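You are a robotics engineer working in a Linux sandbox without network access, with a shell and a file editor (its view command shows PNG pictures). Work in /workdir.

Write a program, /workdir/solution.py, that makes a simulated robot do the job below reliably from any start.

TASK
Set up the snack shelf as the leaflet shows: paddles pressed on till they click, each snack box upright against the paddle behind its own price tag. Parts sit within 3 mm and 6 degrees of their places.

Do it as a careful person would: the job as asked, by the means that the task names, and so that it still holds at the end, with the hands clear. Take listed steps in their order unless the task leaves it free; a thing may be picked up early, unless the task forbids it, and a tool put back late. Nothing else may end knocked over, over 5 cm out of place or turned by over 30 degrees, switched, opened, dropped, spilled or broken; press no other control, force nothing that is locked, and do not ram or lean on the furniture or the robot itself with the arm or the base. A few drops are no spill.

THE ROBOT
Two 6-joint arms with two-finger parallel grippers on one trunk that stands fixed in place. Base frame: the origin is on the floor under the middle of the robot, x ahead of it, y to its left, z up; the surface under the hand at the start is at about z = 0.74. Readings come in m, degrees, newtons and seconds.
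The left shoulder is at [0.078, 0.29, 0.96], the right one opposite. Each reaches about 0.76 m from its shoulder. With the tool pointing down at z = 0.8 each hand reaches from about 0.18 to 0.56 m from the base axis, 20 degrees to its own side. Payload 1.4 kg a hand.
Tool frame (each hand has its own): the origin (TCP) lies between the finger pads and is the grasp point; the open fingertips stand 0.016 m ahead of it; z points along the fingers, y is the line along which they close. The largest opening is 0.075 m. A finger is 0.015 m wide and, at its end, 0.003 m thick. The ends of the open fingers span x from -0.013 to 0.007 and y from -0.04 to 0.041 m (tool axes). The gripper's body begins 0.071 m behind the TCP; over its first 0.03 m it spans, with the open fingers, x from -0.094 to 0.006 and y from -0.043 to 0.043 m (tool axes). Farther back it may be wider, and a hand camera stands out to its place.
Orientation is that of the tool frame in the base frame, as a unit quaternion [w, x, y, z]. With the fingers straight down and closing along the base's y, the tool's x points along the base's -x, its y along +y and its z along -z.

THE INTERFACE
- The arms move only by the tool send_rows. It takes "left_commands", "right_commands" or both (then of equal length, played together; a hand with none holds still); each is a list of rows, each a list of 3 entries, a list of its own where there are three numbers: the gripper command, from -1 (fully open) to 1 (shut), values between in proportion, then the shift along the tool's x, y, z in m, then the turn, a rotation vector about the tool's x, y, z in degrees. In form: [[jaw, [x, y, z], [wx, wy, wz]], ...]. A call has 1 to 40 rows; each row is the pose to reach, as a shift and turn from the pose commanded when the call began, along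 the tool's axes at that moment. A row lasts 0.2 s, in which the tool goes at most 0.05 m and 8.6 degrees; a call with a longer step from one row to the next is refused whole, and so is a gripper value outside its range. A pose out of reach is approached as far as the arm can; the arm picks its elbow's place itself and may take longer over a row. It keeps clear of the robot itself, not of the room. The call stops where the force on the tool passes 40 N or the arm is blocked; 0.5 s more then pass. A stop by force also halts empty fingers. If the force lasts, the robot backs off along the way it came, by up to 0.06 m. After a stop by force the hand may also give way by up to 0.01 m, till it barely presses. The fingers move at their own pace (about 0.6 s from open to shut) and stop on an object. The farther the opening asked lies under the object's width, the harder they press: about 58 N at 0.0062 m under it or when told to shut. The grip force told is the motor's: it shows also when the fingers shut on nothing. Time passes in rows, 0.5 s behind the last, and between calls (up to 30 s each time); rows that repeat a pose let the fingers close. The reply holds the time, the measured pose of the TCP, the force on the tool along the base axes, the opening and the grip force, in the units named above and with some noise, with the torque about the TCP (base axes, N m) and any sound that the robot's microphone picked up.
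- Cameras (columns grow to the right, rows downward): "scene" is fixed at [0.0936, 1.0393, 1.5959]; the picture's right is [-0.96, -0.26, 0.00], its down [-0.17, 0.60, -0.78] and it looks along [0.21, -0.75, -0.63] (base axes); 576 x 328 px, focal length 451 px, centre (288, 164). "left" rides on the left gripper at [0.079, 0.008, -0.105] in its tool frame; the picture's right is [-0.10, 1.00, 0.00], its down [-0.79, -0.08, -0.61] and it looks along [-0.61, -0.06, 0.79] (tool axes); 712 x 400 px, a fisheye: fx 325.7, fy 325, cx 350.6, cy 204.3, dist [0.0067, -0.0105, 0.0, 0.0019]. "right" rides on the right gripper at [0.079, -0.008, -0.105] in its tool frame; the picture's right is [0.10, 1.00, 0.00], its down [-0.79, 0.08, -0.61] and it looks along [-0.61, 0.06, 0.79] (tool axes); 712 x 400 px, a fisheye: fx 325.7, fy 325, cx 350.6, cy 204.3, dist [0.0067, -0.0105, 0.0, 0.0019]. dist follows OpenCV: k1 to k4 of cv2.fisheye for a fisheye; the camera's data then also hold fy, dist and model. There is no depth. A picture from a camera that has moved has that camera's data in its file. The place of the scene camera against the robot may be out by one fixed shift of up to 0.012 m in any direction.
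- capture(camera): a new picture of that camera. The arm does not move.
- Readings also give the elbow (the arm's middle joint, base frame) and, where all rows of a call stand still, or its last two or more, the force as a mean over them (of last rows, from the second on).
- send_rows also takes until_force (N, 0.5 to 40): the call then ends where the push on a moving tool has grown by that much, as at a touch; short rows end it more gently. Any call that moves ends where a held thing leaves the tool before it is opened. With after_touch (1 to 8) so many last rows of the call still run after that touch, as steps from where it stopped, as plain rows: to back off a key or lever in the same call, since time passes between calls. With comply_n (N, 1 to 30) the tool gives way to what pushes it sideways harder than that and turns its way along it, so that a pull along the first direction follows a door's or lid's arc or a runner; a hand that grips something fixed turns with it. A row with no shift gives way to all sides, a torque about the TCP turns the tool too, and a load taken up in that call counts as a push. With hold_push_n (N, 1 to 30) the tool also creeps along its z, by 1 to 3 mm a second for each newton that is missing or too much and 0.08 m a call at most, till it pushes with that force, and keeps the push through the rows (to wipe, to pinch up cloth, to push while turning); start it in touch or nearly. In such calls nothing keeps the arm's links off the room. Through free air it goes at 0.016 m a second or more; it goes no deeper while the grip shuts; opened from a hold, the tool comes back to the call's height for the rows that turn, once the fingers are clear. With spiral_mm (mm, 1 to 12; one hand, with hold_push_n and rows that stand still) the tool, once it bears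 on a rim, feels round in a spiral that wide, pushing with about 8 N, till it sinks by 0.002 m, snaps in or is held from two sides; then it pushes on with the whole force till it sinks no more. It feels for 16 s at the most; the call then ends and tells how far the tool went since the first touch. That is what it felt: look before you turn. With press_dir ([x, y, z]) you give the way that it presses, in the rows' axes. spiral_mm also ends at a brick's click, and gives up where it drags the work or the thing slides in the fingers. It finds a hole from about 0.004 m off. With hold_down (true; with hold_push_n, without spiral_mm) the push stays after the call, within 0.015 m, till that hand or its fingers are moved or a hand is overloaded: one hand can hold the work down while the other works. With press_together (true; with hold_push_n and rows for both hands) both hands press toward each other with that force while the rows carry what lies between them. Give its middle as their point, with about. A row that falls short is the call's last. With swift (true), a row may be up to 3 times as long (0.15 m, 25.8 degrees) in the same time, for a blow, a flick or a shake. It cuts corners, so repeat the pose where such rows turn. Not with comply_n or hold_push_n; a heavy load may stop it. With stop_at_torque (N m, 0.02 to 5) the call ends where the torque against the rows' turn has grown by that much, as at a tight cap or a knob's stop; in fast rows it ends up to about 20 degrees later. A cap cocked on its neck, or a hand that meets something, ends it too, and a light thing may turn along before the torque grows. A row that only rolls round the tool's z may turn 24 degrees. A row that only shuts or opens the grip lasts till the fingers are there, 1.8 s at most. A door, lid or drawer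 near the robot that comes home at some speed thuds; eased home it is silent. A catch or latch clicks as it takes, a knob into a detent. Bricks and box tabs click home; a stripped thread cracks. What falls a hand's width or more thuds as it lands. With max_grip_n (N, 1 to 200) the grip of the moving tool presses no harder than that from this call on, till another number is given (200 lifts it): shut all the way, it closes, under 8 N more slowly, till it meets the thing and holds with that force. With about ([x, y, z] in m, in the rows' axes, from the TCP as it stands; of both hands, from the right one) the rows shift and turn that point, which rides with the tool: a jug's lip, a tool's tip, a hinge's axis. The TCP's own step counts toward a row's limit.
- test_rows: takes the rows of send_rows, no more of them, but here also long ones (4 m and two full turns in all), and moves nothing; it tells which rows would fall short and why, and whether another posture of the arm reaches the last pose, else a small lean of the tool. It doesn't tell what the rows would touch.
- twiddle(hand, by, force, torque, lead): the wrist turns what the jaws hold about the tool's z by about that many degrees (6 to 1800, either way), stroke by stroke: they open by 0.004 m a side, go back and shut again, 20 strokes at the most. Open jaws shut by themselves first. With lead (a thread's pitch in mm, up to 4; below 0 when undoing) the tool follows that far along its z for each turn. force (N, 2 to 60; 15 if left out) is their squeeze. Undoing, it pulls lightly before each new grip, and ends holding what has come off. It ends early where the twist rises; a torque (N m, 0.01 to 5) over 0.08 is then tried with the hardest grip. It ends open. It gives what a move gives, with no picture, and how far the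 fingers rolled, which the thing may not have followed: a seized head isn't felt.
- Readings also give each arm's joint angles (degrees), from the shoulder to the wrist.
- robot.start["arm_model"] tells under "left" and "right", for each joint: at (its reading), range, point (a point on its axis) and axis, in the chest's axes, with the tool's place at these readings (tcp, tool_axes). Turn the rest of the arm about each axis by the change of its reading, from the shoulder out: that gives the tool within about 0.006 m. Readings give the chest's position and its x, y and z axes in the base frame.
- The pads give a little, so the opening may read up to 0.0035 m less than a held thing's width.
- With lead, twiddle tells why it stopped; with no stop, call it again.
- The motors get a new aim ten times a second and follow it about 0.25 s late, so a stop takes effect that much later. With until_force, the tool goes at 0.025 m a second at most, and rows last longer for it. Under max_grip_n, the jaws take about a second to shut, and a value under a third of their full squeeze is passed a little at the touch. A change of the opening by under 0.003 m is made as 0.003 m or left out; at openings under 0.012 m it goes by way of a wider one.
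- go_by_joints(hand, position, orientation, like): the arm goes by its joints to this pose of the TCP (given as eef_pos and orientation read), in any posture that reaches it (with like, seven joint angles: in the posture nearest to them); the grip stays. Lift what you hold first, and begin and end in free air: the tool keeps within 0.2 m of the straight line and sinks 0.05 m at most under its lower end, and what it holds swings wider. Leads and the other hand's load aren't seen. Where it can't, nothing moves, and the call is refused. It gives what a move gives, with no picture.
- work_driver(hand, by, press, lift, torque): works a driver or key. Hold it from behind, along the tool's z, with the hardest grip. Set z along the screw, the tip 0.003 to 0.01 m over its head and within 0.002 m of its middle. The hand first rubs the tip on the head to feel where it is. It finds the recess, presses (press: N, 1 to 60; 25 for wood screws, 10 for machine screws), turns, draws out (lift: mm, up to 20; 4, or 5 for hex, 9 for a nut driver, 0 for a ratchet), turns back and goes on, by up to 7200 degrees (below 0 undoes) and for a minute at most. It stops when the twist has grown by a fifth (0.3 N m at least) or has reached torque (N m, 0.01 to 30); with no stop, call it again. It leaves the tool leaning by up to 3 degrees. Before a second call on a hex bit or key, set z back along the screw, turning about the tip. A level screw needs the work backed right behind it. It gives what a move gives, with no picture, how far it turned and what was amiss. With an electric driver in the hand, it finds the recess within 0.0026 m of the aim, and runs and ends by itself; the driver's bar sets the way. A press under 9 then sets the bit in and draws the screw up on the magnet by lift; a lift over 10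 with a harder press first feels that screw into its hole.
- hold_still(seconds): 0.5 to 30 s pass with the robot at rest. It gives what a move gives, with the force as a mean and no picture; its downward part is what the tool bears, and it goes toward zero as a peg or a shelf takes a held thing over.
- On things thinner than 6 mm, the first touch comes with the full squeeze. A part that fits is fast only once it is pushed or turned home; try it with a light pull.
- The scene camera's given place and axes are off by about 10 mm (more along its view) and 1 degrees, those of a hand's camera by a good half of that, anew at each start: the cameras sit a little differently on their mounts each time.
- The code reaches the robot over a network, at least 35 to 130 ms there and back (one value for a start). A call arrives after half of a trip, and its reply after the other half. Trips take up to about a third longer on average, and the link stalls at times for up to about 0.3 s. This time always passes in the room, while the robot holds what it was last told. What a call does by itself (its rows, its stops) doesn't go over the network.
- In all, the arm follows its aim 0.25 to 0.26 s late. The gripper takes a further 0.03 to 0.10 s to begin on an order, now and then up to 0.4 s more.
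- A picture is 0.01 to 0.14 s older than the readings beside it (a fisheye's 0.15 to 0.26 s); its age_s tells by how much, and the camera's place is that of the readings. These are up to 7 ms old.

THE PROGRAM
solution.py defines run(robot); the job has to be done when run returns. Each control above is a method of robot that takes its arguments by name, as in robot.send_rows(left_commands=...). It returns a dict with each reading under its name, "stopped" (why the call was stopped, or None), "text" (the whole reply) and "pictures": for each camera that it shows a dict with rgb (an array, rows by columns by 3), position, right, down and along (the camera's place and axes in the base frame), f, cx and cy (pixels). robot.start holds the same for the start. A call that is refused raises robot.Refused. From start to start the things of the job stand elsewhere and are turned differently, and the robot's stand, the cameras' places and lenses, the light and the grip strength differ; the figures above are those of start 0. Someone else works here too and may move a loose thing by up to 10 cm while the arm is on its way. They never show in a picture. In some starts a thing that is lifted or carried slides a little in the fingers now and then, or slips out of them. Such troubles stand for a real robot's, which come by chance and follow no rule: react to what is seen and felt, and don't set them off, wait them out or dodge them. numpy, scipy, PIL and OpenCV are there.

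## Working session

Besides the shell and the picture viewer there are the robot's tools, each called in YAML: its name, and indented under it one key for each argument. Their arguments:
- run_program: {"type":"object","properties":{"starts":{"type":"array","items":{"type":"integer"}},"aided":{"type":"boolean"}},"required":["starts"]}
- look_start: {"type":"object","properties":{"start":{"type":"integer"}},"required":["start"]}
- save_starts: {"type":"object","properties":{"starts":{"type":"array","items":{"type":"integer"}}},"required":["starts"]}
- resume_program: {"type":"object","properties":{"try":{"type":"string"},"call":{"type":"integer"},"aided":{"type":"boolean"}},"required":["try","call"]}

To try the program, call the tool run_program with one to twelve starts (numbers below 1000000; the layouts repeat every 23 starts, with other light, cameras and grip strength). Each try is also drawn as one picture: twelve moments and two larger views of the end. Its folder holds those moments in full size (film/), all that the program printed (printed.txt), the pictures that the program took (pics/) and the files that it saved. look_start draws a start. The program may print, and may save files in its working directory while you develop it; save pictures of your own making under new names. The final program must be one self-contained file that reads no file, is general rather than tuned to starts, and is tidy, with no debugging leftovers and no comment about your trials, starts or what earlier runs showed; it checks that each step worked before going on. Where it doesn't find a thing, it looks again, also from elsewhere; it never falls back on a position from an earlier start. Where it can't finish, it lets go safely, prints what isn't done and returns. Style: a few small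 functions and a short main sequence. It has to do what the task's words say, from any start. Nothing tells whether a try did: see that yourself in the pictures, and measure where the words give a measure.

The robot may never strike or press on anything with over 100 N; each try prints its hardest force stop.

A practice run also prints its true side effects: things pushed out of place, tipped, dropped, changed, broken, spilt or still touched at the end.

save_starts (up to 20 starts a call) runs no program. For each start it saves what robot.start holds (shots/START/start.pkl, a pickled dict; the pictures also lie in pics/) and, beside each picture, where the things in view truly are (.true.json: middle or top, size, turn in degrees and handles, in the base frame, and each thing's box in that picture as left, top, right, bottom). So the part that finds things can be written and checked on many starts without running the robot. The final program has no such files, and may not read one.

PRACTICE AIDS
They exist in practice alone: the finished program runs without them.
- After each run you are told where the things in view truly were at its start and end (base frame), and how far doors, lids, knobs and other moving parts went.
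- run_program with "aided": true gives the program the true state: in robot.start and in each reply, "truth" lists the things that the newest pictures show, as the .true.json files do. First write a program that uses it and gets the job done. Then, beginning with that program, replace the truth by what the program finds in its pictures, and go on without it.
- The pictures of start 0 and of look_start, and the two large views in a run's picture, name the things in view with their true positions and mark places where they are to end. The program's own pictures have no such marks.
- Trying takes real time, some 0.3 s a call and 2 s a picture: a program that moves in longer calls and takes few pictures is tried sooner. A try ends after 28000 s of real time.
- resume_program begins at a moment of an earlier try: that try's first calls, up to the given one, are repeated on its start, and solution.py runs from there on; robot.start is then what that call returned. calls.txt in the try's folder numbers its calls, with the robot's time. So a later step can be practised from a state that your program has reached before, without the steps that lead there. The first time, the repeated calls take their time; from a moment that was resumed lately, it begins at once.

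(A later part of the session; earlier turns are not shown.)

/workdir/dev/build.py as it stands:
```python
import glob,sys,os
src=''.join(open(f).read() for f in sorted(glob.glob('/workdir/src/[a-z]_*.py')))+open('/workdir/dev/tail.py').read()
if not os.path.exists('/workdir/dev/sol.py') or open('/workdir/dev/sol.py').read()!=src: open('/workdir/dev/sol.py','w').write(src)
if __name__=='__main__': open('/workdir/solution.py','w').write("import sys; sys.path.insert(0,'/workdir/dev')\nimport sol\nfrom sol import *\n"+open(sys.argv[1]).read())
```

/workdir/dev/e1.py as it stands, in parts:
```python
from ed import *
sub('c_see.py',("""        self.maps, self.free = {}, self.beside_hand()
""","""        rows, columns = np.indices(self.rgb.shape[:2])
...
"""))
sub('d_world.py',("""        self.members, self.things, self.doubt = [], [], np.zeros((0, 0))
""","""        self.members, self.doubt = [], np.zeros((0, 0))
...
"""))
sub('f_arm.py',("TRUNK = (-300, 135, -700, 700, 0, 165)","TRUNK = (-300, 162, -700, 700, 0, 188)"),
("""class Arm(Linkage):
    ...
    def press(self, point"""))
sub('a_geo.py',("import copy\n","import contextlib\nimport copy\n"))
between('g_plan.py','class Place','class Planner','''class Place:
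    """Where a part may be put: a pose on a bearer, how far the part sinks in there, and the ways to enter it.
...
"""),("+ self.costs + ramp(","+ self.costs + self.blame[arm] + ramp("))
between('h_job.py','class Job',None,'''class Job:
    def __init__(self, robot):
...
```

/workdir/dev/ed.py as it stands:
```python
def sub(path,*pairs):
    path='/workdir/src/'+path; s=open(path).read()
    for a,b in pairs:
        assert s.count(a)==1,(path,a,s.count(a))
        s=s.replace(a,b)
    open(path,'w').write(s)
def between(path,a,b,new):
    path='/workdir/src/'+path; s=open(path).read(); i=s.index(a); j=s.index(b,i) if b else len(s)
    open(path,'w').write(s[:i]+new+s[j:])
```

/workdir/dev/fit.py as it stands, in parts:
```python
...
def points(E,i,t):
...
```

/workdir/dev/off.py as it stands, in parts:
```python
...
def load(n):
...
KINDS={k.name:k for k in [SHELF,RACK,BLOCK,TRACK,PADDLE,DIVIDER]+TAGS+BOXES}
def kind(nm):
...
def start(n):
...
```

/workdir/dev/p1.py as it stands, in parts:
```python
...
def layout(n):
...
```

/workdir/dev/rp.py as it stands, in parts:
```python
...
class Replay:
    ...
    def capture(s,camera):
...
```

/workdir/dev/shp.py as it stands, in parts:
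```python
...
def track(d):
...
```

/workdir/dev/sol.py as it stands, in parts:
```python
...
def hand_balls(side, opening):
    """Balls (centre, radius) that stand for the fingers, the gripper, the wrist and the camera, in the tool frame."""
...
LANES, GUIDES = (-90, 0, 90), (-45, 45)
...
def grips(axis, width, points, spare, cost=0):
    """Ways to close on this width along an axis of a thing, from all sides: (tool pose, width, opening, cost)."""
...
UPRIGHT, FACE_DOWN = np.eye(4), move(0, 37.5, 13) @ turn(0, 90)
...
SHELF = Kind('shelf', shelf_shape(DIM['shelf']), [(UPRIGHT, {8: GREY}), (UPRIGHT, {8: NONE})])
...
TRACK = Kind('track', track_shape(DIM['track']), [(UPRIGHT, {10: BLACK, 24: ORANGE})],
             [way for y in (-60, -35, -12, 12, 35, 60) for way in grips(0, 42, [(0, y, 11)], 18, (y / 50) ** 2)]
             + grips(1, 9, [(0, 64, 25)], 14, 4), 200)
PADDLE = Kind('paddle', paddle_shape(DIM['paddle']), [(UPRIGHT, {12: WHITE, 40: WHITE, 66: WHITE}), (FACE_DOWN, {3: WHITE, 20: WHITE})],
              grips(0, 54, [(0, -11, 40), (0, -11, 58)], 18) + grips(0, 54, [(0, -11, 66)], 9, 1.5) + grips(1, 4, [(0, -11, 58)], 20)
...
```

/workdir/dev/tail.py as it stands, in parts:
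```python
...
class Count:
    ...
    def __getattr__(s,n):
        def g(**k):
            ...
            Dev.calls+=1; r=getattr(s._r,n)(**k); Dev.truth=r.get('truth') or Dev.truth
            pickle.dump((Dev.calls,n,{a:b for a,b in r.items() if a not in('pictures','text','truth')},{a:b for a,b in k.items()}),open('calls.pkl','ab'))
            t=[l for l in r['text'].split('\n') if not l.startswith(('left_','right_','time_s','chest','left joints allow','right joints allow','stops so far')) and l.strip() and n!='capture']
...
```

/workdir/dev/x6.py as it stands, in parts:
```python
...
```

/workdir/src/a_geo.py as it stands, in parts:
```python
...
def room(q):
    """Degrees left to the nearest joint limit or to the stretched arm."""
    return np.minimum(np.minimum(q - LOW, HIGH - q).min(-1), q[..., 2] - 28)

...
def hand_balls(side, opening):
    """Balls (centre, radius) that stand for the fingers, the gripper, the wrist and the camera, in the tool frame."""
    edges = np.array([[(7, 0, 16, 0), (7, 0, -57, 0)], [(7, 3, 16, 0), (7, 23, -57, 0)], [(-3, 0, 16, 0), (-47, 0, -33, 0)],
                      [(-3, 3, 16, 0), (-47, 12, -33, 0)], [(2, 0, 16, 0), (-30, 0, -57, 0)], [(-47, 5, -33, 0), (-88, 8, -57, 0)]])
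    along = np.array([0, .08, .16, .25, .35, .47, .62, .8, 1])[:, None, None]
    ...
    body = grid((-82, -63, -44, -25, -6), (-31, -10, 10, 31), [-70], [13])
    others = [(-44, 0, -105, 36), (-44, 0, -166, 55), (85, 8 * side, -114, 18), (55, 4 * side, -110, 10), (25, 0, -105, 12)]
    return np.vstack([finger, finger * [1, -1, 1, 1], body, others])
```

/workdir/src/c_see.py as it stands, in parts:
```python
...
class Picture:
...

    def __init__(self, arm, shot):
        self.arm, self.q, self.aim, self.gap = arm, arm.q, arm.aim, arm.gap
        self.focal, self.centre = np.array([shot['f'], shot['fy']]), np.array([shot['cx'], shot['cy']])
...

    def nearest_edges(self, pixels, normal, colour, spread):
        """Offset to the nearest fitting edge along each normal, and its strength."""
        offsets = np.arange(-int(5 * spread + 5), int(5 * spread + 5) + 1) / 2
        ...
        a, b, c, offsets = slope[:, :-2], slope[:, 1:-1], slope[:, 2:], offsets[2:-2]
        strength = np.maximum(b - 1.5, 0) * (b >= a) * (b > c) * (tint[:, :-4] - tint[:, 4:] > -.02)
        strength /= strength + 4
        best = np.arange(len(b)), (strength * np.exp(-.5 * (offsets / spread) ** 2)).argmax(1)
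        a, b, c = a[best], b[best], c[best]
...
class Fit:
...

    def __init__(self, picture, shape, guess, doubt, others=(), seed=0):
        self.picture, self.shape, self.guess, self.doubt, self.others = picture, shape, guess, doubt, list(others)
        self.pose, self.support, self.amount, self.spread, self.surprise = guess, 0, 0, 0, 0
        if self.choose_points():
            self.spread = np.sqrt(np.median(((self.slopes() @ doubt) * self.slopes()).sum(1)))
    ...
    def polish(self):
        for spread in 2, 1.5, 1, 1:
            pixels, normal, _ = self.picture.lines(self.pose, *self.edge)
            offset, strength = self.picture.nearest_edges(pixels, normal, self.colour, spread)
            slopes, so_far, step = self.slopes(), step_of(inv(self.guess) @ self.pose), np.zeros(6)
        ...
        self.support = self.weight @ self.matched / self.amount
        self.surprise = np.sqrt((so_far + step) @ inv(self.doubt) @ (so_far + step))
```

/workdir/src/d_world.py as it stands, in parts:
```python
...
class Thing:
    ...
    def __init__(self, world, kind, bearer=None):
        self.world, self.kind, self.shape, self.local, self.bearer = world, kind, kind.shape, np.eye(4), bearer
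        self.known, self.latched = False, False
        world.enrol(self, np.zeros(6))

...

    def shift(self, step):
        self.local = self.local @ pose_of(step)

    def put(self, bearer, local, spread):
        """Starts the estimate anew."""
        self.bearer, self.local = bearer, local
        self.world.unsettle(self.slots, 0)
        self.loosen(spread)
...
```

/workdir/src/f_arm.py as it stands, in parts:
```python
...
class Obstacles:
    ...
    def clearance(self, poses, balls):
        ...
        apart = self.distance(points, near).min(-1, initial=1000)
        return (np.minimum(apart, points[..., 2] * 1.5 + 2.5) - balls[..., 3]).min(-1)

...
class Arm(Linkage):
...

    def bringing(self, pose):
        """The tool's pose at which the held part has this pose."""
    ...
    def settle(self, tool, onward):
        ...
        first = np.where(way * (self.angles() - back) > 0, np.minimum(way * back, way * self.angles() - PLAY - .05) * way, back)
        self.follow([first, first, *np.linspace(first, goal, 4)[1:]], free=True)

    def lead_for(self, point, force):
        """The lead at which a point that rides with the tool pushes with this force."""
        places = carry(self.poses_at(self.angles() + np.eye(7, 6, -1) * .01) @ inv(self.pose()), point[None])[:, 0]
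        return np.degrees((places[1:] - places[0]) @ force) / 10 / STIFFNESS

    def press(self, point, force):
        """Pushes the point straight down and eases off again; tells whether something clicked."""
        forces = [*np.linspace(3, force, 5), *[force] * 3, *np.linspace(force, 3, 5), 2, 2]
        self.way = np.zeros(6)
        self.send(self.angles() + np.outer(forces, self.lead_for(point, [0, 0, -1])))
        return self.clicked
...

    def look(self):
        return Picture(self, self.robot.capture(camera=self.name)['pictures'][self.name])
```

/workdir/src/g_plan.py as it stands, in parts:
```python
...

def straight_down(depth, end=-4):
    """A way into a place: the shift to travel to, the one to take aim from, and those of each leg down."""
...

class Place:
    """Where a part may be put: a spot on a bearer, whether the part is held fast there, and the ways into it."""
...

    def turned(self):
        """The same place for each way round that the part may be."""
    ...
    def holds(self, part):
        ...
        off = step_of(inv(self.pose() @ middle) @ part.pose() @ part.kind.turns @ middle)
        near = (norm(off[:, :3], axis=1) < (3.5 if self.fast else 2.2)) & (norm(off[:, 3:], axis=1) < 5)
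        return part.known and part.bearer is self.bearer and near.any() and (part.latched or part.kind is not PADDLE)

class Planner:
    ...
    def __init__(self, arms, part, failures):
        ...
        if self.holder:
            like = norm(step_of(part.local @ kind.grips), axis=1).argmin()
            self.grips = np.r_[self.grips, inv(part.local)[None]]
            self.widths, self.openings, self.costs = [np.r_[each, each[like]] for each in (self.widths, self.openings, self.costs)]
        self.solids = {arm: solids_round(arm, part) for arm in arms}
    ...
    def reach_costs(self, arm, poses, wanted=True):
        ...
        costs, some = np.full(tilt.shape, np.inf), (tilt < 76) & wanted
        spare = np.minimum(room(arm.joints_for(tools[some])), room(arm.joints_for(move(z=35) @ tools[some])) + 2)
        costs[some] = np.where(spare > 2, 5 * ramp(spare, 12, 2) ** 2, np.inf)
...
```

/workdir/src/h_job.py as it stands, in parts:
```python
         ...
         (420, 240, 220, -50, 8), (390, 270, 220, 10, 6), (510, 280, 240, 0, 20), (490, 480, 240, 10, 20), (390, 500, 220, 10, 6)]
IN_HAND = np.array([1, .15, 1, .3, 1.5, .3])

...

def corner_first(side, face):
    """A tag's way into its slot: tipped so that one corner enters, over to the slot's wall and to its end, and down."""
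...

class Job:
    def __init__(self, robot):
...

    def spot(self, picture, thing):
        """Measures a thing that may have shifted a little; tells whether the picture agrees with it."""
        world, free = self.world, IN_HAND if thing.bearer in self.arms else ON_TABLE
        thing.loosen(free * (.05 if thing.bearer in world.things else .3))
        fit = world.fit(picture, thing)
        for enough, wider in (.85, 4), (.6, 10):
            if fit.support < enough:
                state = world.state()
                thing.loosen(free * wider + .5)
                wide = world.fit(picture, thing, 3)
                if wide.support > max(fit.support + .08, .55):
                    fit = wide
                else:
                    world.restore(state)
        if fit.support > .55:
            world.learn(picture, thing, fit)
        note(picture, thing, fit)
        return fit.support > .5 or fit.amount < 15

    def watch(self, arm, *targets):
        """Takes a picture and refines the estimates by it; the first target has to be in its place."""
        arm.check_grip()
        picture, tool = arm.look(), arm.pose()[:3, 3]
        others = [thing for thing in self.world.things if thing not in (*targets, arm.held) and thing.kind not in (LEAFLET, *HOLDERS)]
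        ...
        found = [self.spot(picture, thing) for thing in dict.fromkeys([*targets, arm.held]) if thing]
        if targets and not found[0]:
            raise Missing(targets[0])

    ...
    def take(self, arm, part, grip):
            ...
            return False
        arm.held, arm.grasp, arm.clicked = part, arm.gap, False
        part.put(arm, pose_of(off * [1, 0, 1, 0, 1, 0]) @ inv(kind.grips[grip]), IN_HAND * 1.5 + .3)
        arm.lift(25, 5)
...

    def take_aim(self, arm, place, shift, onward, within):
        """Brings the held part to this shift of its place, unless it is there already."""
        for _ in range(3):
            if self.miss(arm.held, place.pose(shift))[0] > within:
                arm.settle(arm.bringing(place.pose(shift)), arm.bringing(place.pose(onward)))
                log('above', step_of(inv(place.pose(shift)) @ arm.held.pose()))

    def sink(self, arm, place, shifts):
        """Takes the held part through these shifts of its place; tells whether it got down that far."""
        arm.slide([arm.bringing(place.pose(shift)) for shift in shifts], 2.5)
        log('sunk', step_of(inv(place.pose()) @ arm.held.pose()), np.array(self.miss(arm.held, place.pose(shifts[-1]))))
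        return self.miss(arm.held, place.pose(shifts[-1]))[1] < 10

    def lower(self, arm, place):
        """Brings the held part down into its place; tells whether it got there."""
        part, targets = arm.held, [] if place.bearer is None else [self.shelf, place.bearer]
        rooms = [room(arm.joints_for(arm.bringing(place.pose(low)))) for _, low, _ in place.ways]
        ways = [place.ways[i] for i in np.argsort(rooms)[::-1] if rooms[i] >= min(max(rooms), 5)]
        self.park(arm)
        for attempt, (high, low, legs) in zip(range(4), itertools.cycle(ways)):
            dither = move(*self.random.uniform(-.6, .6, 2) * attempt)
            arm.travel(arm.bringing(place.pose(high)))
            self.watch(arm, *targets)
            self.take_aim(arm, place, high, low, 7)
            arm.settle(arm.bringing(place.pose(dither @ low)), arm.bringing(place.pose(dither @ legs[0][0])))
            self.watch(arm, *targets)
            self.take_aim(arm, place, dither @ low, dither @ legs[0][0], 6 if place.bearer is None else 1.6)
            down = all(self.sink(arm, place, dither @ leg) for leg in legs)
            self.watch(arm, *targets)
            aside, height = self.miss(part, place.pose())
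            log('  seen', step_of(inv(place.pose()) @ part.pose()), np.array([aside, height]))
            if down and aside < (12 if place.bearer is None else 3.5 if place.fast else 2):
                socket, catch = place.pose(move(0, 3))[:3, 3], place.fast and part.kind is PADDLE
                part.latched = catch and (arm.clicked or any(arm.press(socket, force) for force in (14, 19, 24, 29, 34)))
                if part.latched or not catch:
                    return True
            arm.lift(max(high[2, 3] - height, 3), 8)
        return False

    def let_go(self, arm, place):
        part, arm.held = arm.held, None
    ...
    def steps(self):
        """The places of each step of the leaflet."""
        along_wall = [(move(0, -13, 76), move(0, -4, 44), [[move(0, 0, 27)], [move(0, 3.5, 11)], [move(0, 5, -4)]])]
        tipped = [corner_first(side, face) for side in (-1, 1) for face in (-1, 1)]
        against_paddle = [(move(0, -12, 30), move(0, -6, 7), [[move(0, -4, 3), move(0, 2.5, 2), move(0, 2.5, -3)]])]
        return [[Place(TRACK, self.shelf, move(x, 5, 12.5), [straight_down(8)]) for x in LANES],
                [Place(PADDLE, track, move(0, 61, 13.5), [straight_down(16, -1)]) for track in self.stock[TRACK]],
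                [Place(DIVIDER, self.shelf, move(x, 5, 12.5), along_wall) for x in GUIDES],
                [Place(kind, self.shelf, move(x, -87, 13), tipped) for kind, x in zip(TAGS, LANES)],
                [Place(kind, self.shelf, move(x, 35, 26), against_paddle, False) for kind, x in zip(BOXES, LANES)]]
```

```bash
cd /workdir; cat > /tmp/e.py <<'E'
from ed import *
sub('a_geo.py',
("""    \"\"\"Degrees left to the nearest joint limit or to the stretched arm.\"\"\"
    return np.minimum(np.minimum(q - LOW, HIGH - q).min(-1), q[..., 2] - 28)""",
"""    \"\"\"Degrees left to the nearest joint limit or to the stretched arm.\"\"\"
    return np.minimum(np.minimum(q - LOW, HIGH - q).min(-1), np.minimum((q[..., 2] - 26) / 2, 80 - q[..., 3]))"""),
("(85, 8 * side, -114, 18)","(85, 8 * side, -114, 24)"))
sub('c_see.py',
("def nearest_edges(self, pixels, normal, colour, spread):\n        \"\"\"Offset to the nearest fitting edge along each normal, and its strength.\"\"\"",
 "def nearest_edges(self, pixels, normal, colour, reverse, spread):\n        \"\"\"Offset to the nearest fitting edge along each normal, and its strength; reverse weighs those of reversed colours.\"\"\""),
("""        strength = np.maximum(b - 1.5, 0) * (b >= a) * (b > c) * (tint[:, :-4] - tint[:, 4:] > -.02)
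        strength /= strength + 4
""","""        strength = np.maximum(b - 1.5, 0) * (b >= a) * (b > c)
        strength *= np.where(tint[:, :-4] - tint[:, 4:] > -.02, 1, reverse[:, None]) / (strength + 4)
"""),
("""        self.pose, self.support, self.amount, self.spread, self.surprise = guess, 0, 0, 0, 0
""","""        self.pose, self.support, self.amount, self.dazzled, self.spread, self.surprise = guess, 0, 0, 0, 0, 0
"""),
("def __init__(self, picture, shape, guess, doubt, others=(), seed=0):\n        self.picture, self.shape, self.guess, self.doubt, self.others = picture, shape, guess, doubt, list(others)",
 "def __init__(self, picture, shape, guess, doubt, others, seed):\n        self.picture, self.shape, self.guess, self.doubt, self.others = picture, shape, guess, doubt, others"),
("""        for spread in 2, 1.5, 1, 1:
""","""        reverse = .4 * (self.shape.crease[self.seen] >= 0) * self.picture.close_up
        for spread in 2, 1.5, 1, 1:
"""),
("nearest_edges(pixels, normal, self.colour, spread)","nearest_edges(pixels, normal, self.colour, reverse, spread)"),
("""        self.surprise = np.sqrt((so_far + step) @ inv(self.doubt) @ (so_far + step))
""","""        self.dazzled = self.weight @ (~self.matched & (self.picture.smooth()[self.picture.at(pixels)].min(-1) > 243))
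        self.surprise = np.sqrt((so_far + step) @ inv(self.doubt) @ (so_far + step))

    def share(self):
        \"\"\"How much of the outline is there, leaving out what glare hides; with little to see, the guess stands.\"\"\"
        return (self.support * self.amount + 6) / (self.amount - self.dazzled + 6)
"""),
("def __init__(self, arm, shot):\n        self.arm, self.q, self.aim, self.gap = arm, arm.q, arm.aim, arm.gap",
 "def __init__(self, arm, shot, close_up=False):\n        self.arm, self.q, self.aim, self.gap, self.close_up = arm, arm.q, arm.aim, arm.gap, close_up"))
sub('f_arm.py',
("np.minimum(apart, points[..., 2] * 1.5 + 2.5) - balls[..., 3]).min(-1)","np.minimum(apart - balls[..., 3], (points[..., 2] - balls[..., 3]) * 1.5 + 2.5)).min(-1)"),
("""    def look(self):
        return Picture(self, self.robot.capture(camera=self.name)['pictures'][self.name])""",
"""    def look(self, close_up=False):
        return Picture(self, self.robot.capture(camera=self.name)['pictures'][self.name], close_up)"""),
("""    def lead_for(self, point, force):
        \"\"\"The lead at which a point that rides with the tool pushes with this force.\"\"\"
        places = carry(self.poses_at(self.angles() + np.eye(7, 6, -1) * .01) @ inv(self.pose()), point[None])[:, 0]
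        return np.degrees((places[1:] - places[0]) @ force) / 10 / STIFFNESS
""","""    def lead_for(self, force):
        \"\"\"The lead of the joints at which the held part's foot pushes with this force.\"\"\"
        places = (self.poses_at(self.angles() + np.eye(7, 6, -1) * .01) @ self.held.local)[:, :3, 3]
        return np.degrees((places[1:] - places[0]) @ force) / 10 / STIFFNESS

    def guide(self, poses, forces):
        \"\"\"Takes the held part through these poses, pushing with these forces where it meets something.\"\"\"
        q = self.joints_along(self.bringing(np.array(poses)))
        return self.slide(self.poses_at(q + [self.lead_for(force) for force in forces]), 2.5)
"""),
("""    def press(self, point, force):
        \"\"\"Pushes the point straight down""","""    def press(self, force):
        \"\"\"Pushes the held part straight down"""),
("self.lead_for(point, [0, 0, -1])","self.lead_for([0, 0, -1])"),
("""        self.follow([first, first, *np.linspace(first, goal, 4)[1:]], free=True)
""","""        return self.follow([first, first, *np.linspace(first, goal, 4)[1:]], free=True)
"""),
("""    def bringing(self, pose):""","""    def room_at(self, tools):
        \"\"\"Degrees to spare at these poses, by the readings and in truth.\"\"\"
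        q = self.joints_for(tools)
        return np.minimum(room(q), room(q + self.errors[OFFSET]) + 1)

    def bringing(self, pose):"""))
between('g_plan.py',"def straight_down","class Place",'''def straight_down(depth, touch=0, start=0):
    """A way into a place, as shifts of it: one to travel to, one to take aim from, and legs of (shift, push in N)."""
    return move(0, start, depth + 30), move(z=depth + 6), [[(move(z=touch), (0, 0, 0)), (UPRIGHT, (0, 0, -1.4))]]


''')
sub('g_plan.py',
("""    def turned(self):""","""    def vector(self, along):
        return (self.pose() @ inv(self.turn))[:3, :3] @ along

    def turned(self):"""),
("""        near = (norm(off[:, :3], axis=1) < (3.5 if self.fast else 2.2)) & (norm(off[:, 3:], axis=1) < 5)
        return part.known and part.bearer is self.bearer and near.any() and (part.latched or part.kind is not PADDLE)""",
"""        near = (norm(off[:, :3], axis=1) < (3.2 if self.fast else 2.2)) & (norm(off[:, 3:], axis=1) < 6)
        return part.known and part.bearer is self.bearer and (part.latched if part.kind is PADDLE else near.any())"""),
("""            like = norm(step_of(part.local @ kind.grips), axis=1).argmin()
            self.grips = np.r_[self.grips, inv(part.local)[None]]
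""","""            off = norm(step_of(part.local @ kind.grips), axis=1)
            like = off.argmin()
            self.grips = np.r_[self.grips, [part.planned if part.slip() < 6 else inv(part.local)]]
"""),
("spare = np.minimum(room(arm.joints_for(tools[some])), room(arm.joints_for(move(z=35) @ tools[some])) + 2)",
 "spare = np.minimum(arm.room_at(tools[some]), arm.room_at(move(z=40) @ tools[some]) + 2)"))
sub('g_plan.py',("""            off = norm(step_of(part.local @ kind.grips), axis=1)
            like = off.argmin()
""","""            like = norm(step_of(part.local @ kind.grips), axis=1).argmin()
"""))
sub('d_world.py',
("        self.known, self.latched = False, False\n","        self.known, self.latched, self.planned = False, False, None\n"),
("""    def shift(self, step):
        self.local = self.local @ pose_of(step)
""","""    def shift(self, step):
        self.local = self.local @ pose_of(step)

    def slip(self):
        \"\"\"How far it sits in the hand from the grip that was planned.\"\"\"
        return norm(step_of(self.local @ self.planned))
"""))
between('h_job.py',"def corner_first","class Job",'''def onto_tongue(way):
    """A paddle's way onto its tongue: it is drawn over the tongue's top till its socket drops on."""
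    return move(z=46), move(0, -2.5 * way, 22.5), [[
        (move(0, -2.5 * way, 16.5), (0, 0, 0)), (move(0, 3 * way, 16.5), (0, .6 * way, -1.6)), (move(z=2), (0, 0, -1))]]


def along_wall():
    """A divider's way into its guides: into the back one first, and down along the back wall."""
    return move(0, -13, 76), move(0, -3, 44), [
        [(move(0, -1, 36), (0, 0, 0)), (move(0, 0, 34), (0, .2, -1.2))],
        [(move(0, 1.5, 21), (0, .8, 0)), (move(0, 1.5, 17), (0, .8, -1.2))], [(move(0, 1, 0), (0, .6, -1.5))]]


def corner_first(side, face):
    """A tag's way into its slot: tipped so that one corner enters, over to the slot's wall and to its end, and down."""
    def at(x, y, height, push=(0, 0, 0), tilt=5, lean=6):
        return (move(x * side, y * face, height) @ turn(1, tilt * side) @ turn(0, -lean * face) @ move(-25 * side, -2 * face),
                np.multiply(push, (side, face, 1)))

    return at(21, -1, 40)[0], at(21, 0, 18)[0], [[
        at(21, 0, 11), at(21, 1, 10, (0, .2, -.6)), at(21, 3, 8, (0, 1.1, -.7)), at(26, 2.5, 7.5, (1.7, .4, -.7)),
        at(26, 2.5, 3, (1.2, .3, -1), 3, 2), at(25.6, 2.3, 0, (.3, .1, -1.4), 1, 0)]]


def against_paddle():
    """A box's way: down in front of its paddle, back against it, and onto the track."""
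    return move(0, -14, 30), move(0, -6, 8), [[(move(0, -3, 5), (0, 0, 0)), (move(0, 1, 3), (0, .4, 0)), (UPRIGHT, (0, .4, -1.2))]]


''')
between('h_job.py',"    def spot(","    def watch(",'''    def spot(self, picture, thing):
        """Measures a thing that may have shifted a little; tells whether the picture agrees with it."""
        world, held = self.world, thing.bearer in self.arms
        free = SLIP if held else ON_TABLE
        thing.loosen(free * (.05 if thing.bearer in world.things else .3))
        fit = world.fit(picture, thing)
        for enough, wider in (.85, 4), (.65, 10):
            if fit.share() < enough and not thing.latched:
                state = world.state()
                thing.loosen(free * wider + (.1 if held else .5))
                wide = world.fit(picture, thing, 3)
                gain = wide.support * wide.amount - fit.support * fit.amount
                if wide.share() > max(fit.share(), .65) and gain > 4 + .06 * fit.amount + wide.surprise ** 2:
                    log('WIDE', thing.kind.name, fit.share(), wide.share(), gain, wide.surprise, step_of(inv(fit.pose) @ wide.pose))
                    fit = wide
                else:
                    world.restore(state)
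        if fit.share() > .55 and fit.amount and fit.surprise < 6:
            world.learn(picture, thing, fit)
        note(picture, thing, fit)
        return fit.share() > .5

''')
sub('h_job.py',
("IN_HAND = np.array([1, .15, 1, .3, 1.5, .3])","SLIP = np.array([1, .03, 1, .05, 1.5, .05])  # how a thing can shift between the finger pads"),
("picture, tool = arm.look(), arm.pose()","picture, tool = arm.look(True), arm.pose()"),
("""        if targets and not found[0]:
""","""        compare(arm, targets)
        if targets and not found[0]:
"""),
("""        arm.held, arm.grasp, arm.clicked = part, arm.gap, False
""","""        arm.held, arm.grasp, arm.clicked, part.planned = part, arm.gap, False, kind.grips[grip]
"""),
("IN_HAND * 1.5 + .3)","SLIP * 1.5 + .45)"))
between('h_job.py',"    def take_aim(","    def let_go(",'''    def take_aim(self, arm, place, shift, onward, within):
        """Brings the held part to this shift of its place, unless it is there already; tells whether it is near."""
        for _ in range(3):
            if self.miss(arm.held, place.pose(shift))[0] > within:
                if not arm.settle(arm.bringing(place.pose(shift)), arm.bringing(place.pose(onward))):
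                    return False
                log('above', step_of(inv(place.pose(shift)) @ arm.held.pose()))
        return self.miss(arm.held, place.pose(shift))[0] < within + 4

    def sink(self, arm, place, leg):
        """Takes the held part along a leg of its way, rubbing it to and fro if it sticks; tells whether it got down."""
        end = leg[-1][0]
        for rubs in 0, 1:
            if not arm.guide([place.pose(shift) for shift, _ in leg], [place.vector(push) for _, push in leg]):
                return False
            height = self.miss(arm.held, place.pose(end))[1]
            log('sunk', rubs, step_of(inv(place.pose()) @ arm.held.pose()), height)
            if height < 2.5 + 2 * (end[2, 3] < 3):
                return True
            leg = [(move(x, y, height) @ end, (.5 * np.sign(x), 0, -1.3)) for x, y in RUB] + leg[-1:]
        return False

    def lower(self, arm, place):
        """Brings the held part down into its place; tells whether it got there."""
        part, targets = arm.held, [] if place.bearer is None else [self.shelf, place.bearer]
        rooms = [arm.room_at(arm.bringing(place.pose(low))) for _, low, _ in place.ways]
        ways = [place.ways[i] for i in np.argsort(rooms)[::-1] if rooms[i] >= min(max(rooms), 5)]
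        if part.slip() > 6:
            part.planned = inv(part.local)
        self.park(arm)
        for attempt, (high, low, legs) in zip(range(4), itertools.cycle(ways)):
            dither = flat(*self.random.uniform(-1, 1, 3) * [.6, .6, .25] * attempt)
            low, legs = dither @ low, [[(dither @ shift, push) for shift, push in leg] for leg in legs]
            arm.travel(arm.bringing(place.pose(high)))
            self.watch(arm, *targets)
            if part.slip() > 10 or not self.take_aim(arm, place, high, low, 7):
                return False
            arm.settle(arm.bringing(place.pose(low)), arm.bringing(place.pose(legs[0][0][0])))
            self.watch(arm, *targets)
            down = (part.slip() < 10 and self.take_aim(arm, place, low, legs[0][0][0], 6 if place.bearer is None else 1.6)
                    and all(self.sink(arm, place, leg) for leg in legs))
            self.watch(arm, *targets)
            aside, height = self.miss(part, place.pose())
            log('  seen', step_of(inv(place.pose()) @ part.pose()), np.array([aside, height]))
            if down and aside < (12 if place.bearer is None else 5 if place.fast else 2):
                catch = place.fast and part.kind is PADDLE
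                part.latched = catch and (arm.clicked or any(arm.press(force) for force in (14, 19, 24, 29, 34)))
                if part.latched or not catch:
                    return True
            arm.lift(max(high[2, 3] - height, 3), 8)
            if part.slip() > 10:
                return False
        return False

''')
between('h_job.py',"        along_wall = [(",None,'''        tipped = [corner_first(side, face) for side in (-1, 1) for face in (-1, 1)]
        return [[Place(TRACK, self.shelf, move(x, 5, 12.5), [straight_down(8, 4, -15)]) for x in LANES],
                [Place(PADDLE, track, move(0, 61.3, 13.5), [onto_tongue(-1), onto_tongue(1)]) for track in self.stock[TRACK]],
                [Place(DIVIDER, self.shelf, move(x, 5, 12.5), [along_wall()]) for x in GUIDES],
                [Place(kind, self.shelf, move(x, -87, 18), tipped) for kind, x in zip(TAGS, LANES)],
                [Place(kind, self.shelf, move(x, 35.3, 26), [against_paddle()], False) for kind, x in zip(BOXES, LANES)]]
''')
sub('h_job.py',("SLIP = np","RUB = [(1.5, -2), (-2.5, -1), (3, 0), (-3, 1), (1, 2)]\nSLIP = np"))
E
dev/py /tmp/e.py; cat >> dev/tail.py <<'E'
NAMES={'shelf':'shelf','track':'track','paddle':'paddle','divider':'lane divider','tag block':'tag block','rack':'rack','leaflet':'leaflet'}
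def truth_of(t):
    if not Dev.truth: return None
    n=t.kind.name.split(); T=[x for x in Dev.truth if (NAMES[t.kind.name] in x['name'] and (n[0]!='shelf' or 'leaflet' not in x['name']) if t.kind.name in NAMES else n[0] in x['name'] and n[1] in x['name'])]
    c=t.shape.corners.reshape(-1,3); c=(c.min(0)+c.max(0))/2*[1,1,1]
    if t.kind is SHELF: c[2]=35
    p=carry(t.pose(),c[None])[0]; T=[x for x in T if 'centre' in x]
    if not T: return None
    x=min(T,key=lambda x:norm(np.array(x['centre'])*1000-[0,0,TABLE]-p))
    return np.r_[np.array(x['centre'])*1000-[0,0,TABLE]-p,(x['yaw']-yaw_of(t.pose())+90)%180-90,x['tilt']-np.degrees(np.arccos(np.clip(t.pose()[2,2],-1,1)))]
def compare(arm,targets):
    if not Dev.f: return
    for t in dict.fromkeys([*targets,arm.held]):
        e=truth_of(t) if t else None
        if e is not None: log('    true',t.kind.name,np.round(e).astype(int),*(['slip',round(t.slip(),1)] if t is arm.held else []))
E
sed -i "s/if a not in('pictures','text','truth')/if a not in('pictures','text')/" dev/tail.py
dev/py build.py x6.py; dev/py g1.py "range(23)"
```

```text
0 L42:10 L42L42:12 L42L42:12 R54/45:4 R54:2 R24/53R33R54:31 R3:2 R3:1 R4:8 R50:2 R50:1 L66:2 R66:2 L66:2 38s
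1 L42:10 L42:8 L42:7 R4L54:9 R54/45:4 R54:2 R3/45:4 R3:2 R50:3 R50:1 R50:1 R66:3 L66:3 L66:2 21s
2 L42:11 L42:8 L42L42:12 R54/45:4 R54:2 R33R54:17 R3:2 R3:1 R50:2 R50:1 R50:1 R36:7 L66:3 L66:2 35s
3 L42:8 L42R42:14 L9/52R42:28 R54/45:4 R54:2 R54:3 R3:2 R3:1 R50:1 R50:1 R50:1 L66/45:4 L66:3 R66:2 28s
4 R42/45:10 L42/45:10 R9R42:30 R54:2 R54:2 R54/60:6 R3:1 R3:1 R50:1 R50:1 R50:1 L36/68:10 L66:3 R66:2 20s
5 L42R42:11 L42R42:13 L9/52R42:28 R54:1 R54:2 R54R54:9 R3:1 R3:1 R4:9 R50:1 R50:1 L66/45:5 L66:3 R66:1 45s
6 L42:8 R42:8 L42:6 R54/52:5 R54R54:10 R54/52:4 R3:2 R3:2 R50:2 R50:1 R50:1 L66:3 R66:2 L66:2 27s
7 L42L42:12 L42L42:11 L42L42:11 R54L54:8 R24R33L54:27 R24/53L33L54:31 L3/45:4 R3:2 R50:23 R50:3 R50:1 L66:3 R66:2 L66:2 92s
8 R42R42:11 L42:10 L42R42:12 R54:2 R54:2 R33R54:16 R3:1 R3:1 R50:1 R50:1 R50:1 L66/45:5 L66:3 R66:2 45s
9 R42:4 R42:9 :inf R54L54:9 R33R33R54:27 R24R33R54:30 R3:1 R3:1 R4:9 R50:1 R50:1 R36:5 L66/45:4 L66:3 82s
10 L42:4 L42L42:11 L42:12 R4L54:8 R54/45:4 R24L33L54:31 L3:2 R3:2 L50/45:6 R50:2 R50:1 R66:2 L66:2 L66:2 37s
11 L42R42:14 R42/45:10 L42/45R42:15 R4:7 R54:9 R54R54:11 R3:2 R3:2 R4:10 R50:2 R50:1 L36/60:12 L66/45:5 R66:2 64s
Still running in the background as job /tmp/bash_jobs.1000/e5ca786cdbb3 (pid 8129).
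```

```bash
cd /workdir; kill -- -$(cat /tmp/bash_jobs.1000/e5ca786cdbb3/pid); ps aux --sort=-%cpu | head -4 | cut -c1-150; cat > /tmp/t.py <<'E'
from off import *
import p1,cProfile,pstats
class R:
    def __init__(s,n): s.start=pickle.load(open(f'/workdir/shots/{n}/start.pkl','rb'))
def setup(n):
    job=Job(R(n))
    for k,c,M in p1.layout(n):
        k={'block':'tag block','tag':c+' tag','box':c+' box'}.get(k,k); t=[t for t in job.stock[KINDS[k]] if not t.known][0]; t.local=M; t.known=True
    return job
for n in 1,9:
    job=setup(n); goals=job.steps()[0]
    for t in job.stock[TRACK]:
        P_=Planner(job.arms,t,[]); s=P_.grip_costs(t.pose()); i=s.argmin(); a=job.arms[i//len(P_.grips)]; tool=t.pose()@P_.grips[i%len(P_.grips)]
        print(n,t.pose()[:3,3],round(yaw_of(t.pose())),'start',s.min().round(1),P_.widths[i%len(P_.grips)],a.name,a.joints_for(tool))
    for g in goals:
        e=P_.grip_costs(g.pose(),9); i=e.argmin(); a=job.arms[i//len(P_.grips)]; tool=g.pose()@P_.grips[i%len(P_.grips)]
        print('  end',g.pose()[:3,3],e.min().round(1),P_.reach_costs(a,g.pose()[None])[0][i%len(P_.grips)].round(1),a.name,a.joints_for(tool))
pr=cProfile.Profile(); pr.enable(); print([job.plan(g,goals)[0] for g in goals]); pr.disable(); pstats.Stats(pr).sort_stats('cumtime').print_stats(14)
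E
dev/py /tmp/t.py | cut -c1-150 | grep -v '^$'
```

```text
USER       PID %CPU %MEM    VSZ   RSS TTY      STAT START   TIME COMMAND
agent     8139 92.7  0.0      0     0 ?        Z    02:56   9:11 [python3.13] <defunct>
root      6874  0.2  0.0      0     0 ?        I    01:49   0:13 [kdamond.0]
1 [312. 310.   0.] 159 start 0.1 42 left [-13.2  24.2 133.1  23.3  90.   55.8]
1 [540. 285.   0.] -105 start 0.1 42 left [  2.1  59.1  67.1  47.2  88.3 -12.8]
1 [597. 404.   0.] -104 start 0.5 42 left [-11.5  68.1  50.5  41.3  80.4 -23.8]
  end [523.4 147.1  12.5] 2.9 0.5 left [17.8 63.1 57.2 60.7 90.  18.8]
  end [525.   57.1  12.5] 3.9 0.5 left [28.2 65.1 52.4 56.8 93.7 29. ]
  end [526.6 -32.9  12.5] 4.5 0.2 right [30.5 66.6 49.4 51.4 97.4 28.6]
9 [318.  46.   0.] -88 start 0.1 42 left [ 40.9  40.7 103.5  36.6  90.   42.9]
9 [581. 242.   0.] -172 start 0.6 42 left [  2.5  68.   49.5  59.1  67.7 -78.7]
9 [311. 209.   0.] 7 start 0.1 42 left [ 29.9  26.9 128.6  25.2  90.  -53.1]
  end [ 402.9 -133.9   12.5] 2.4 0.1 right [ 30.5  40.4 100.5  40.   90.  -64.5]
  end [ 492.6 -126.    12.5] 2.4 0.1 right [ 25.8  57.2  68.6  55.1  90.  -69.2]
  end [ 582.2 -118.2   12.5] 11.9 4.4 left [ 26.1  76.8  40.2  29.   46.9 -45.3]
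[np.float64(3.8675812672176297), np.float64(3.8675812672176297), np.float64(inf)]
         898545 function calls in 5.701 seconds
   Ordered by: cumulative time
   List reduced from 205 to 14 due to restriction <14>
   ncalls  tottime  percall  cumtime  percall filename:lineno(function)
        3    0.001    0.000    5.700    1.900 /workdir/dev/sol.py:1412(plan)
        9    0.002    0.000    5.689    0.632 /workdir/dev/sol.py:1121(plan)
        5    0.017    0.003    3.527    0.705 /workdir/dev/sol.py:1104(table_stops)
      166    0.433    0.003    2.280    0.014 /workdir/dev/sol.py:1073(reach_costs)
      327    1.466    0.004    2.267    0.007 /workdir/dev/sol.py:833(distance)
       78    0.005    0.000    2.156    0.028 /workdir/dev/sol.py:1090(grip_costs)
      161    0.033    0.000    1.945    0.012 /workdir/dev/sol.py:1081(crowd_costs)
      332    0.016    0.000    1.826    0.006 /workdir/dev/sol.py:960(room_at)
      332    0.185    0.001    1.532    0.005 /workdir/dev/sol.py:660(joints_for)
      161    0.066    0.000    1.283    0.008 /workdir/dev/sol.py:839(clearance)
    16711    0.973    0.000    0.973    0.000 {method 'reduce' of 'numpy.ufunc' objects}
      332    0.502    0.002    0.879    0.003 /workdir/dev/sol.py:93(backward)
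      166    0.104    0.001    0.599    0.004 /workdir/dev/sol.py:820(__init__)
      664    0.344    0.001    0.450    0.001 /workdir/dev/sol.py:643(misreading)
```

```bash
cd /workdir; cat > /tmp/e.py <<'E'
from ed import *
sub('f_arm.py',("(np.minimum(apart - balls[..., 3], (points[..., 2] - balls[..., 3]) * 1.5 + 2.5)).min(-1)","(np.minimum(apart, points[..., 2]) - balls[..., 3]).min(-1)"))
sub('a_geo.py',("""[[(7, 0, 16, 0), (7, 0, -57, 0)], [(7, 3, 16, 0), (7, 23, -57, 0)], [(-3, 0, 16, 0), (-47, 0, -33, 0)],
                      [(-3, 3, 16, 0), (-47, 12, -33, 0)], [(2, 0, 16, 0),""","""[[(7, 0, 13, 0), (7, 0, -57, 0)], [(7, 3, 13, 0), (7, 23, -57, 0)], [(-4, 0, 13, 0), (-47, 0, -33, 0)],
                      [(-4, 3, 13, 0), (-47, 12, -33, 0)], [(2, 0, 13, 0),"""))
E
dev/py /tmp/e.py; cat > dev/g1.py <<'E'
from off import *
import sys,p1
class R:
    def __init__(s,n): s.start=pickle.load(open(f'/workdir/shots/{n}/start.pkl','rb'))
def setup(n):
    job=Job(R(n))
    for k,c,M in p1.layout(n):
        k={'block':'tag block','tag':c+' tag','box':c+' box'}.get(k,k); t=[t for t in job.stock[KINDS[k]] if not t.known][0]; t.local=M; t.known=True
    return job
if __name__=='__main__':
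  for n in eval(sys.argv[1]):
    job=setup(n); t0=time.time(); out=[]
    for goals in job.steps():
        for _ in goals:
            empty=[g for g in goals if not job.filled(g)]
            plans=[job.plan(g,goals) for g in empty]; i=np.argmax([np.nan_to_num(p[0],posinf=0) for p in plans]); goal=empty[i]; o=''; c=plans[i][0]
            for leg in range(4):
                cc,*pl=job.plan(goal,goals) if leg else plans[i]
                if cc==np.inf: break
                a,j,pl,t=pl; tl=np.degrees(np.arccos(-(pl.pose()@t.kind.grips[j])[2,2])); o+=a.name[0].upper()+f'{t.kind.widths[j]}'+(f'/{tl:.0f}' if tl>45 else ''); t.bearer=pl.bearer; t.local=pl.local@pl.turn; t.latched=True
                if job.filled(goal): break
            out.append(f'{o}:{c:.0f}')
    print(n,*out,f'{time.time()-t0:.0f}s',flush=True)
E
dev/py build.py x6.py; (timeout 500 dev/py g1.py "[9,5,7,12,13,14,15,16]" > /tmp/a.txt &  timeout 500 dev/py g1.py "[11,17,18,19,20,21,22,0,3]" > /tmp/b.txt; wait); cat /tmp/a.txt /tmp/b.txt
```

```text
9 R42:1 L42:3 :inf R54L54:9 R33L33/60:24 R33L33/60:25 R3:1 R3:1 R4:9 R50:1 R50:1 R36:5 L66/45:4 L66:3 37s
5 L42R42:9 L42R42:11 L9R42:19 R54:1 R54:2 R54R54:9 R3:1 R3:1 R4:9 R50:1 R50:1 L66/45:5 L66:3 R66:1 27s
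7 L42L42:8 L42L42:9 L42L42:9 R54L54:8 :inf :inf L3/45:4 R3:2 R50:23 R50:3 R50:1 L66:3 R66:2 L66:2 58s
12 L42/45:17 L42R42:8 R42:10 R4:2 R54:1 R24L33/60:26 R3:12 R3:1 R4:10 R50:1 R50:1 R36:5 L66:4 L66:3 30s
13 L42R42:8 L42L42:8 L9R42:19 R54:3 R54:3 R54:2 R3:1 R3:1 R50:1 R50:1 R50:1 L66/45:4 L66:2 R66:2 19s
14 L42:2 L42:3 L42L42:8 R4L54:8 R54/52:5 R54:2 L3:2 R3:2 R50/45:4 R50:2 R50:1 R66:3 L66:2 L66:2 23s
15 R42:2 L42:2 L42:1 R54/60:7 :inf :inf R3/45:4 R3:2 R50:3 R50:1 R50:1 R66:3 L66:3 L66:2 29s
16 L42:3 R42:3 L42:4 R54/52:5 R54/45:4 R54:3 R3:3 R3:2 R50:2 R50:1 R50:1 L66/45:4 R66:3 L66:2 9s
11 L42R42:9 R42/45:6 L42/45R42:14 R4:7 R54:9 R54R54:11 R3:2 R3:2 R4:10 R50:2 R50:1 L36/60:12 L66/45:5 R66:2 36s
17 L42:3 R42:3 L42R42:9 R54/52:4 R54:3 :inf R3:2 R3:2 R50:2 R50:1 R50:1 L66/45:4 L66:3 R66:2 20s
18 L42:2 L42:1 L42:2 L54/52:6 :inf :inf L3/45:4 L3/52:5 L50:2 R50:2 L50:2 R66/45:5 L66:2 L66:2 22s
19 L42:2 L42R42:8 R9R42:19 R54:2 R54:1 :inf R3:1 R3:1 R50:2 R50:1 R50:1 L66:3 L66:2 R66:2 27s
20 L42:2 L42:2 L42:3 R4/52:11 R54:3 :inf L3:2 R3:1 R4:10 R50:1 R50:1 L66:2 R66:2 L66:2 15s
21 L42:4 L42:2 L42:1 R54/45:4 :inf :inf R3:2 R3:1 R50:2 R50:1 R50:1 L66:3 L66:2 R66:2 27s
22 L42:3 L42:1 L42:8 R54/52:5 R54:3 :inf R3:3 R3:1 R50:3 R50:1 R50:1 L66:2 R66:2 L66:2 11s
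0 L42:3 L42L42:8 L42L42:10 R54/45:4 R54:2 :inf R3:2 R3:1 R4:8 R50:2 R50:1 L66:2 R66:2 L66:2 28s
3 L42:2 L42R42:9 L9R42:19 R54/45:4 R54:2 R54:3 R3:2 R3:1 R50:1 R50:1 R50:1 L66/45:4 L66:3 R66:2 23s
```

```bash
cd /workdir; sed -i 's/(85, 8 \* side, -114, 24)/(85, 8 * side, -114, 18)/' src/a_geo.py; cat > /tmp/t.py <<'E'
from g1 import *
def why(job,t,goal,goals):
    P_=Planner(job.arms,t,[]); G=len(P_.grips); s=P_.grip_costs(t.pose()); e=1.5*P_.grip_costs(goal.pose(),9)
    print(' part',t.pose()[:3,3],round(yaw_of(t.pose())),'starts',(s<np.inf).sum(),s.min().round(1),'ends',(e<np.inf).sum(),e.min().round(1))
    st=P_.table_stops(s,e); at=np.array([P_.grip_costs(x.pose()) for x in st]).reshape(-1,2*G); print('  stops',len(st),[(at[i]+s).min().round() for i in range(len(st))][:20],[(at[i]+e).min().round() for i in range(len(st))][:20], P_.plan(goal)[0])
    return P_,s,e
job=setup(9); goals=job.steps()[0]
P_,s,e=why(job,job.stock[TRACK][0],goals[2],goals)
for i in np.argsort(e)[:6]:
    a=job.arms[i//len(P_.grips)]; g=P_.grips[i%len(P_.grips)]; print(e[i].round(1),a.name,P_.widths[i%len(P_.grips)],g[:3,3],g[:3,2],a.joints_for(goals[2].pose()@g))
for n in 7,15,18,21,0:
    job=setup(n)
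    for t,g in zip(job.stock[TRACK],job.steps()[0]): t.bearer,t.local=g.bearer,g.local
    goals=job.steps()[1]
    for t in job.stock[PADDLE]:
        if t.pose()[2,2]<.5: print(n,t.pose()[:3,3],[round(Planner(job.arms,t,[]).plan(g)[0]) if Planner(job.arms,t,[]).plan(g)[0]<np.inf else 'inf' for g in goals[:1]])
E
dev/py /tmp/t.py | sed 's/np.float64//g' | cut -c1-260
```

```text
 part [318.  46.   0.] -88 starts 103 0.1 ends 0 inf
  stops 0 [] [] inf
inf left 42 [ -0. -62.   3.] [0. 0. 1.] [  44.6  121.5   14.6 -135.3   90.  -139.6]
inf left 42 [ -0.  -63.    3.3] [0.  0.1 1. ] [  45.7  120.2   14.6  220.4   94.7 -140.9]
inf left 42 [ -0.  -64.    3.8] [0.  0.3 1. ] [  46.7  118.8   14.6  216.    99.2 -142.6]
inf left 42 [ -0.  -64.9   4.4] [0.  0.4 0.9] [  47.5  117.2   14.6  211.5  103.3 -144.7]
inf left 42 [ -0.  -65.7   5.1] [0.  0.5 0.9] [  48.3  115.5   14.6  206.8  107.2 -147.2]
inf left 42 [ -0.  -66.5   5.9] [0.  0.6 0.8] [  49.   113.7   14.5  201.8  110.8 -150. ]
7 [ 650.4 -296.4   13. ] [23]
7 [ 520.4 -389.9   13. ] [20]
15 [ 623.  -256.9   13. ] [22]
18 [ 595.5 -205.7   13. ] [21]
18 [ 586.4 -335.6   13. ] [21]
21 [ 595.6 -343.    13. ] [21]
21 [ 529.5 -459.5   13. ] [13]
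0 [ 654.6 -189.5   13. ] [23]
```

```bash
cd /workdir; cat > /tmp/t.py <<'E'
from g1 import *
job=setup(9); goals=job.steps()[0]; t=job.stock[TRACK][0]; g=goals[2]
P_=Planner(job.arms,t,[]); rows=[]
for a in job.arms:
    tools=g.pose()@P_.grips; ok=-tools[:,2,2]>.25
    r0,r1=a.room_at(tools),a.room_at(move(z=40)@tools)
    for i in np.flatnonzero(ok&(r0>-2)):
        b=hand_balls(a.side,min(P_.openings[i],P_.widths[i]+9)); ob=Obstacles(P_.solids[a]+[(g.pose(),t.shape.boxes)]); p=carry(tools[i],b[:,:3]); d=np.minimum(ob.distance(p).min(1),p[:,2])-b[:,3]
        rows.append((min(r0[i],r1[i]+2),a.name,P_.widths[i],P_.grips[i][:3,3],round(np.degrees(np.arccos(-tools[i,2,2]))),a.joints_for(tools[i]),r0[i].round(1),r1[i].round(1),d.min().round(1),b[d.argmin()],p[d.argmin()]))
for r in sorted(rows,key=lambda r:-min(r[0],r[8]+2))[:14]: print(*r[1:])
print(job.stock[LEAFLET][0].pose()[:3,3],yaw_of(job.stock[LEAFLET][0].pose()))
E
dev/py /tmp/t.py | sed 's/np.float64//g' | cut -c1-200
```

```text
right 42 [-0.   6.9 17.5] 52 [  9.   79.9  31.   64.8  37.3 -83.5] 2.5 -0.5 4.0 [ 7.  25.5 13.   0. ] [ 555.7 -107.5   16.5]
left 42 [ 0.  65.1 17.5] 52 [ 26.1  76.8  40.2  29.   46.9 -45.3] 7.1 6.0 -0.6 [  7.  -25.5 -19.9   0. ] [549.4 -35.5  36.5]
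right 9 [-5.1 64.  31.5] 52 [ 30.1  49.7  95.4 -15.4 109.8  15.9] 34.7 34.2 -0.8 [  7.   21.4 -19.9   0. ] [549.7 -35.3  50.5]
right 9 [-4.2 64.  32.1] 45 [ 29.1  51.4  86.3  -0.5 106.9  17.6] 30.2 29.3 -0.8 [  7.   21.4 -19.9   0. ] [551.6 -35.1  53.7]
right 9 [-3.3 64.  32.6] 38 [ 28.2  55.   75.   14.6 104.   18.8] 24.5 23.2 -0.8 [  7.   21.4 -19.9   0. ] [553.9 -34.9  56.6]
right 9 [-2.3 64.  32.9] 30 [ 27.2  61.1  60.2  30.7 101.   19.5] 17.1 15.2 -0.8 [  7.   21.4 -19.9   0. ] [556.6 -34.7  59.2]
right 9 [-1.2 64.  33.2] 23 [26.3 72.  36.6 50.6 98.1 19.8] 5.3 0.2 -0.8 [  7.   21.4 -19.9   0. ] [559.5 -34.4  61.4]
right 9 [-5.9 64.  30.7] 60 [ 31.1  49.8 102.4 -30.4 112.5  13.7] 38.2 38.2 -3.9 [  85.   -8. -114.   18.] [430.7 -75.2  26.6]
right 42 [-0.  29.9 17.5] 52 [ 11.4  78.5  33.8  60.1  37.6 -79.5] 3.9 1.6 -4.5 [  85.   -8. -114.   18.] [ 600.  -229.4   31.9]
right 42 [-0.  53.5 16.1] 38 [10.6 85.4 27.1 64.1 52.4 97.1] 0.5 -0.1 -4.8 [-82. -10. -70.  13.] [ 577.  -173.    34.2]
left 42 [ 0.  17.9 16.7] 60 [ 28.7  83.3  32.5  20.1  43.6 -36.9] 3.2 3.0 -5.4 [  85.    8. -114.   18.] [576.3  41.1  12.6]
left 42 [ 0.  40.9 16.7] 60 [ 26.7  77.3  44.5  15.6  42.3 -39. ] 9.3 9.1 -5.4 [  85.    8. -114.   18.] [574.3  64.   12.6]
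left 42 [ 0.  65.9 16.7] 60 [ 24.5  73.   52.9  13.3  40.8 -41.4] 13.4 13.3 -5.4 [  85.    8. -114.   18.] [572.1  88.9  12.6]
left 9 [-4.2 64.  32.1] 45 [ 40.4  71.2  45.5  28.1 120.4  35.6] 9.7 7.8 -5.4 [  85.    8. -114.   18.] [431.5 -59.1  65.1]
[0. 0. 0.] 0.0
```

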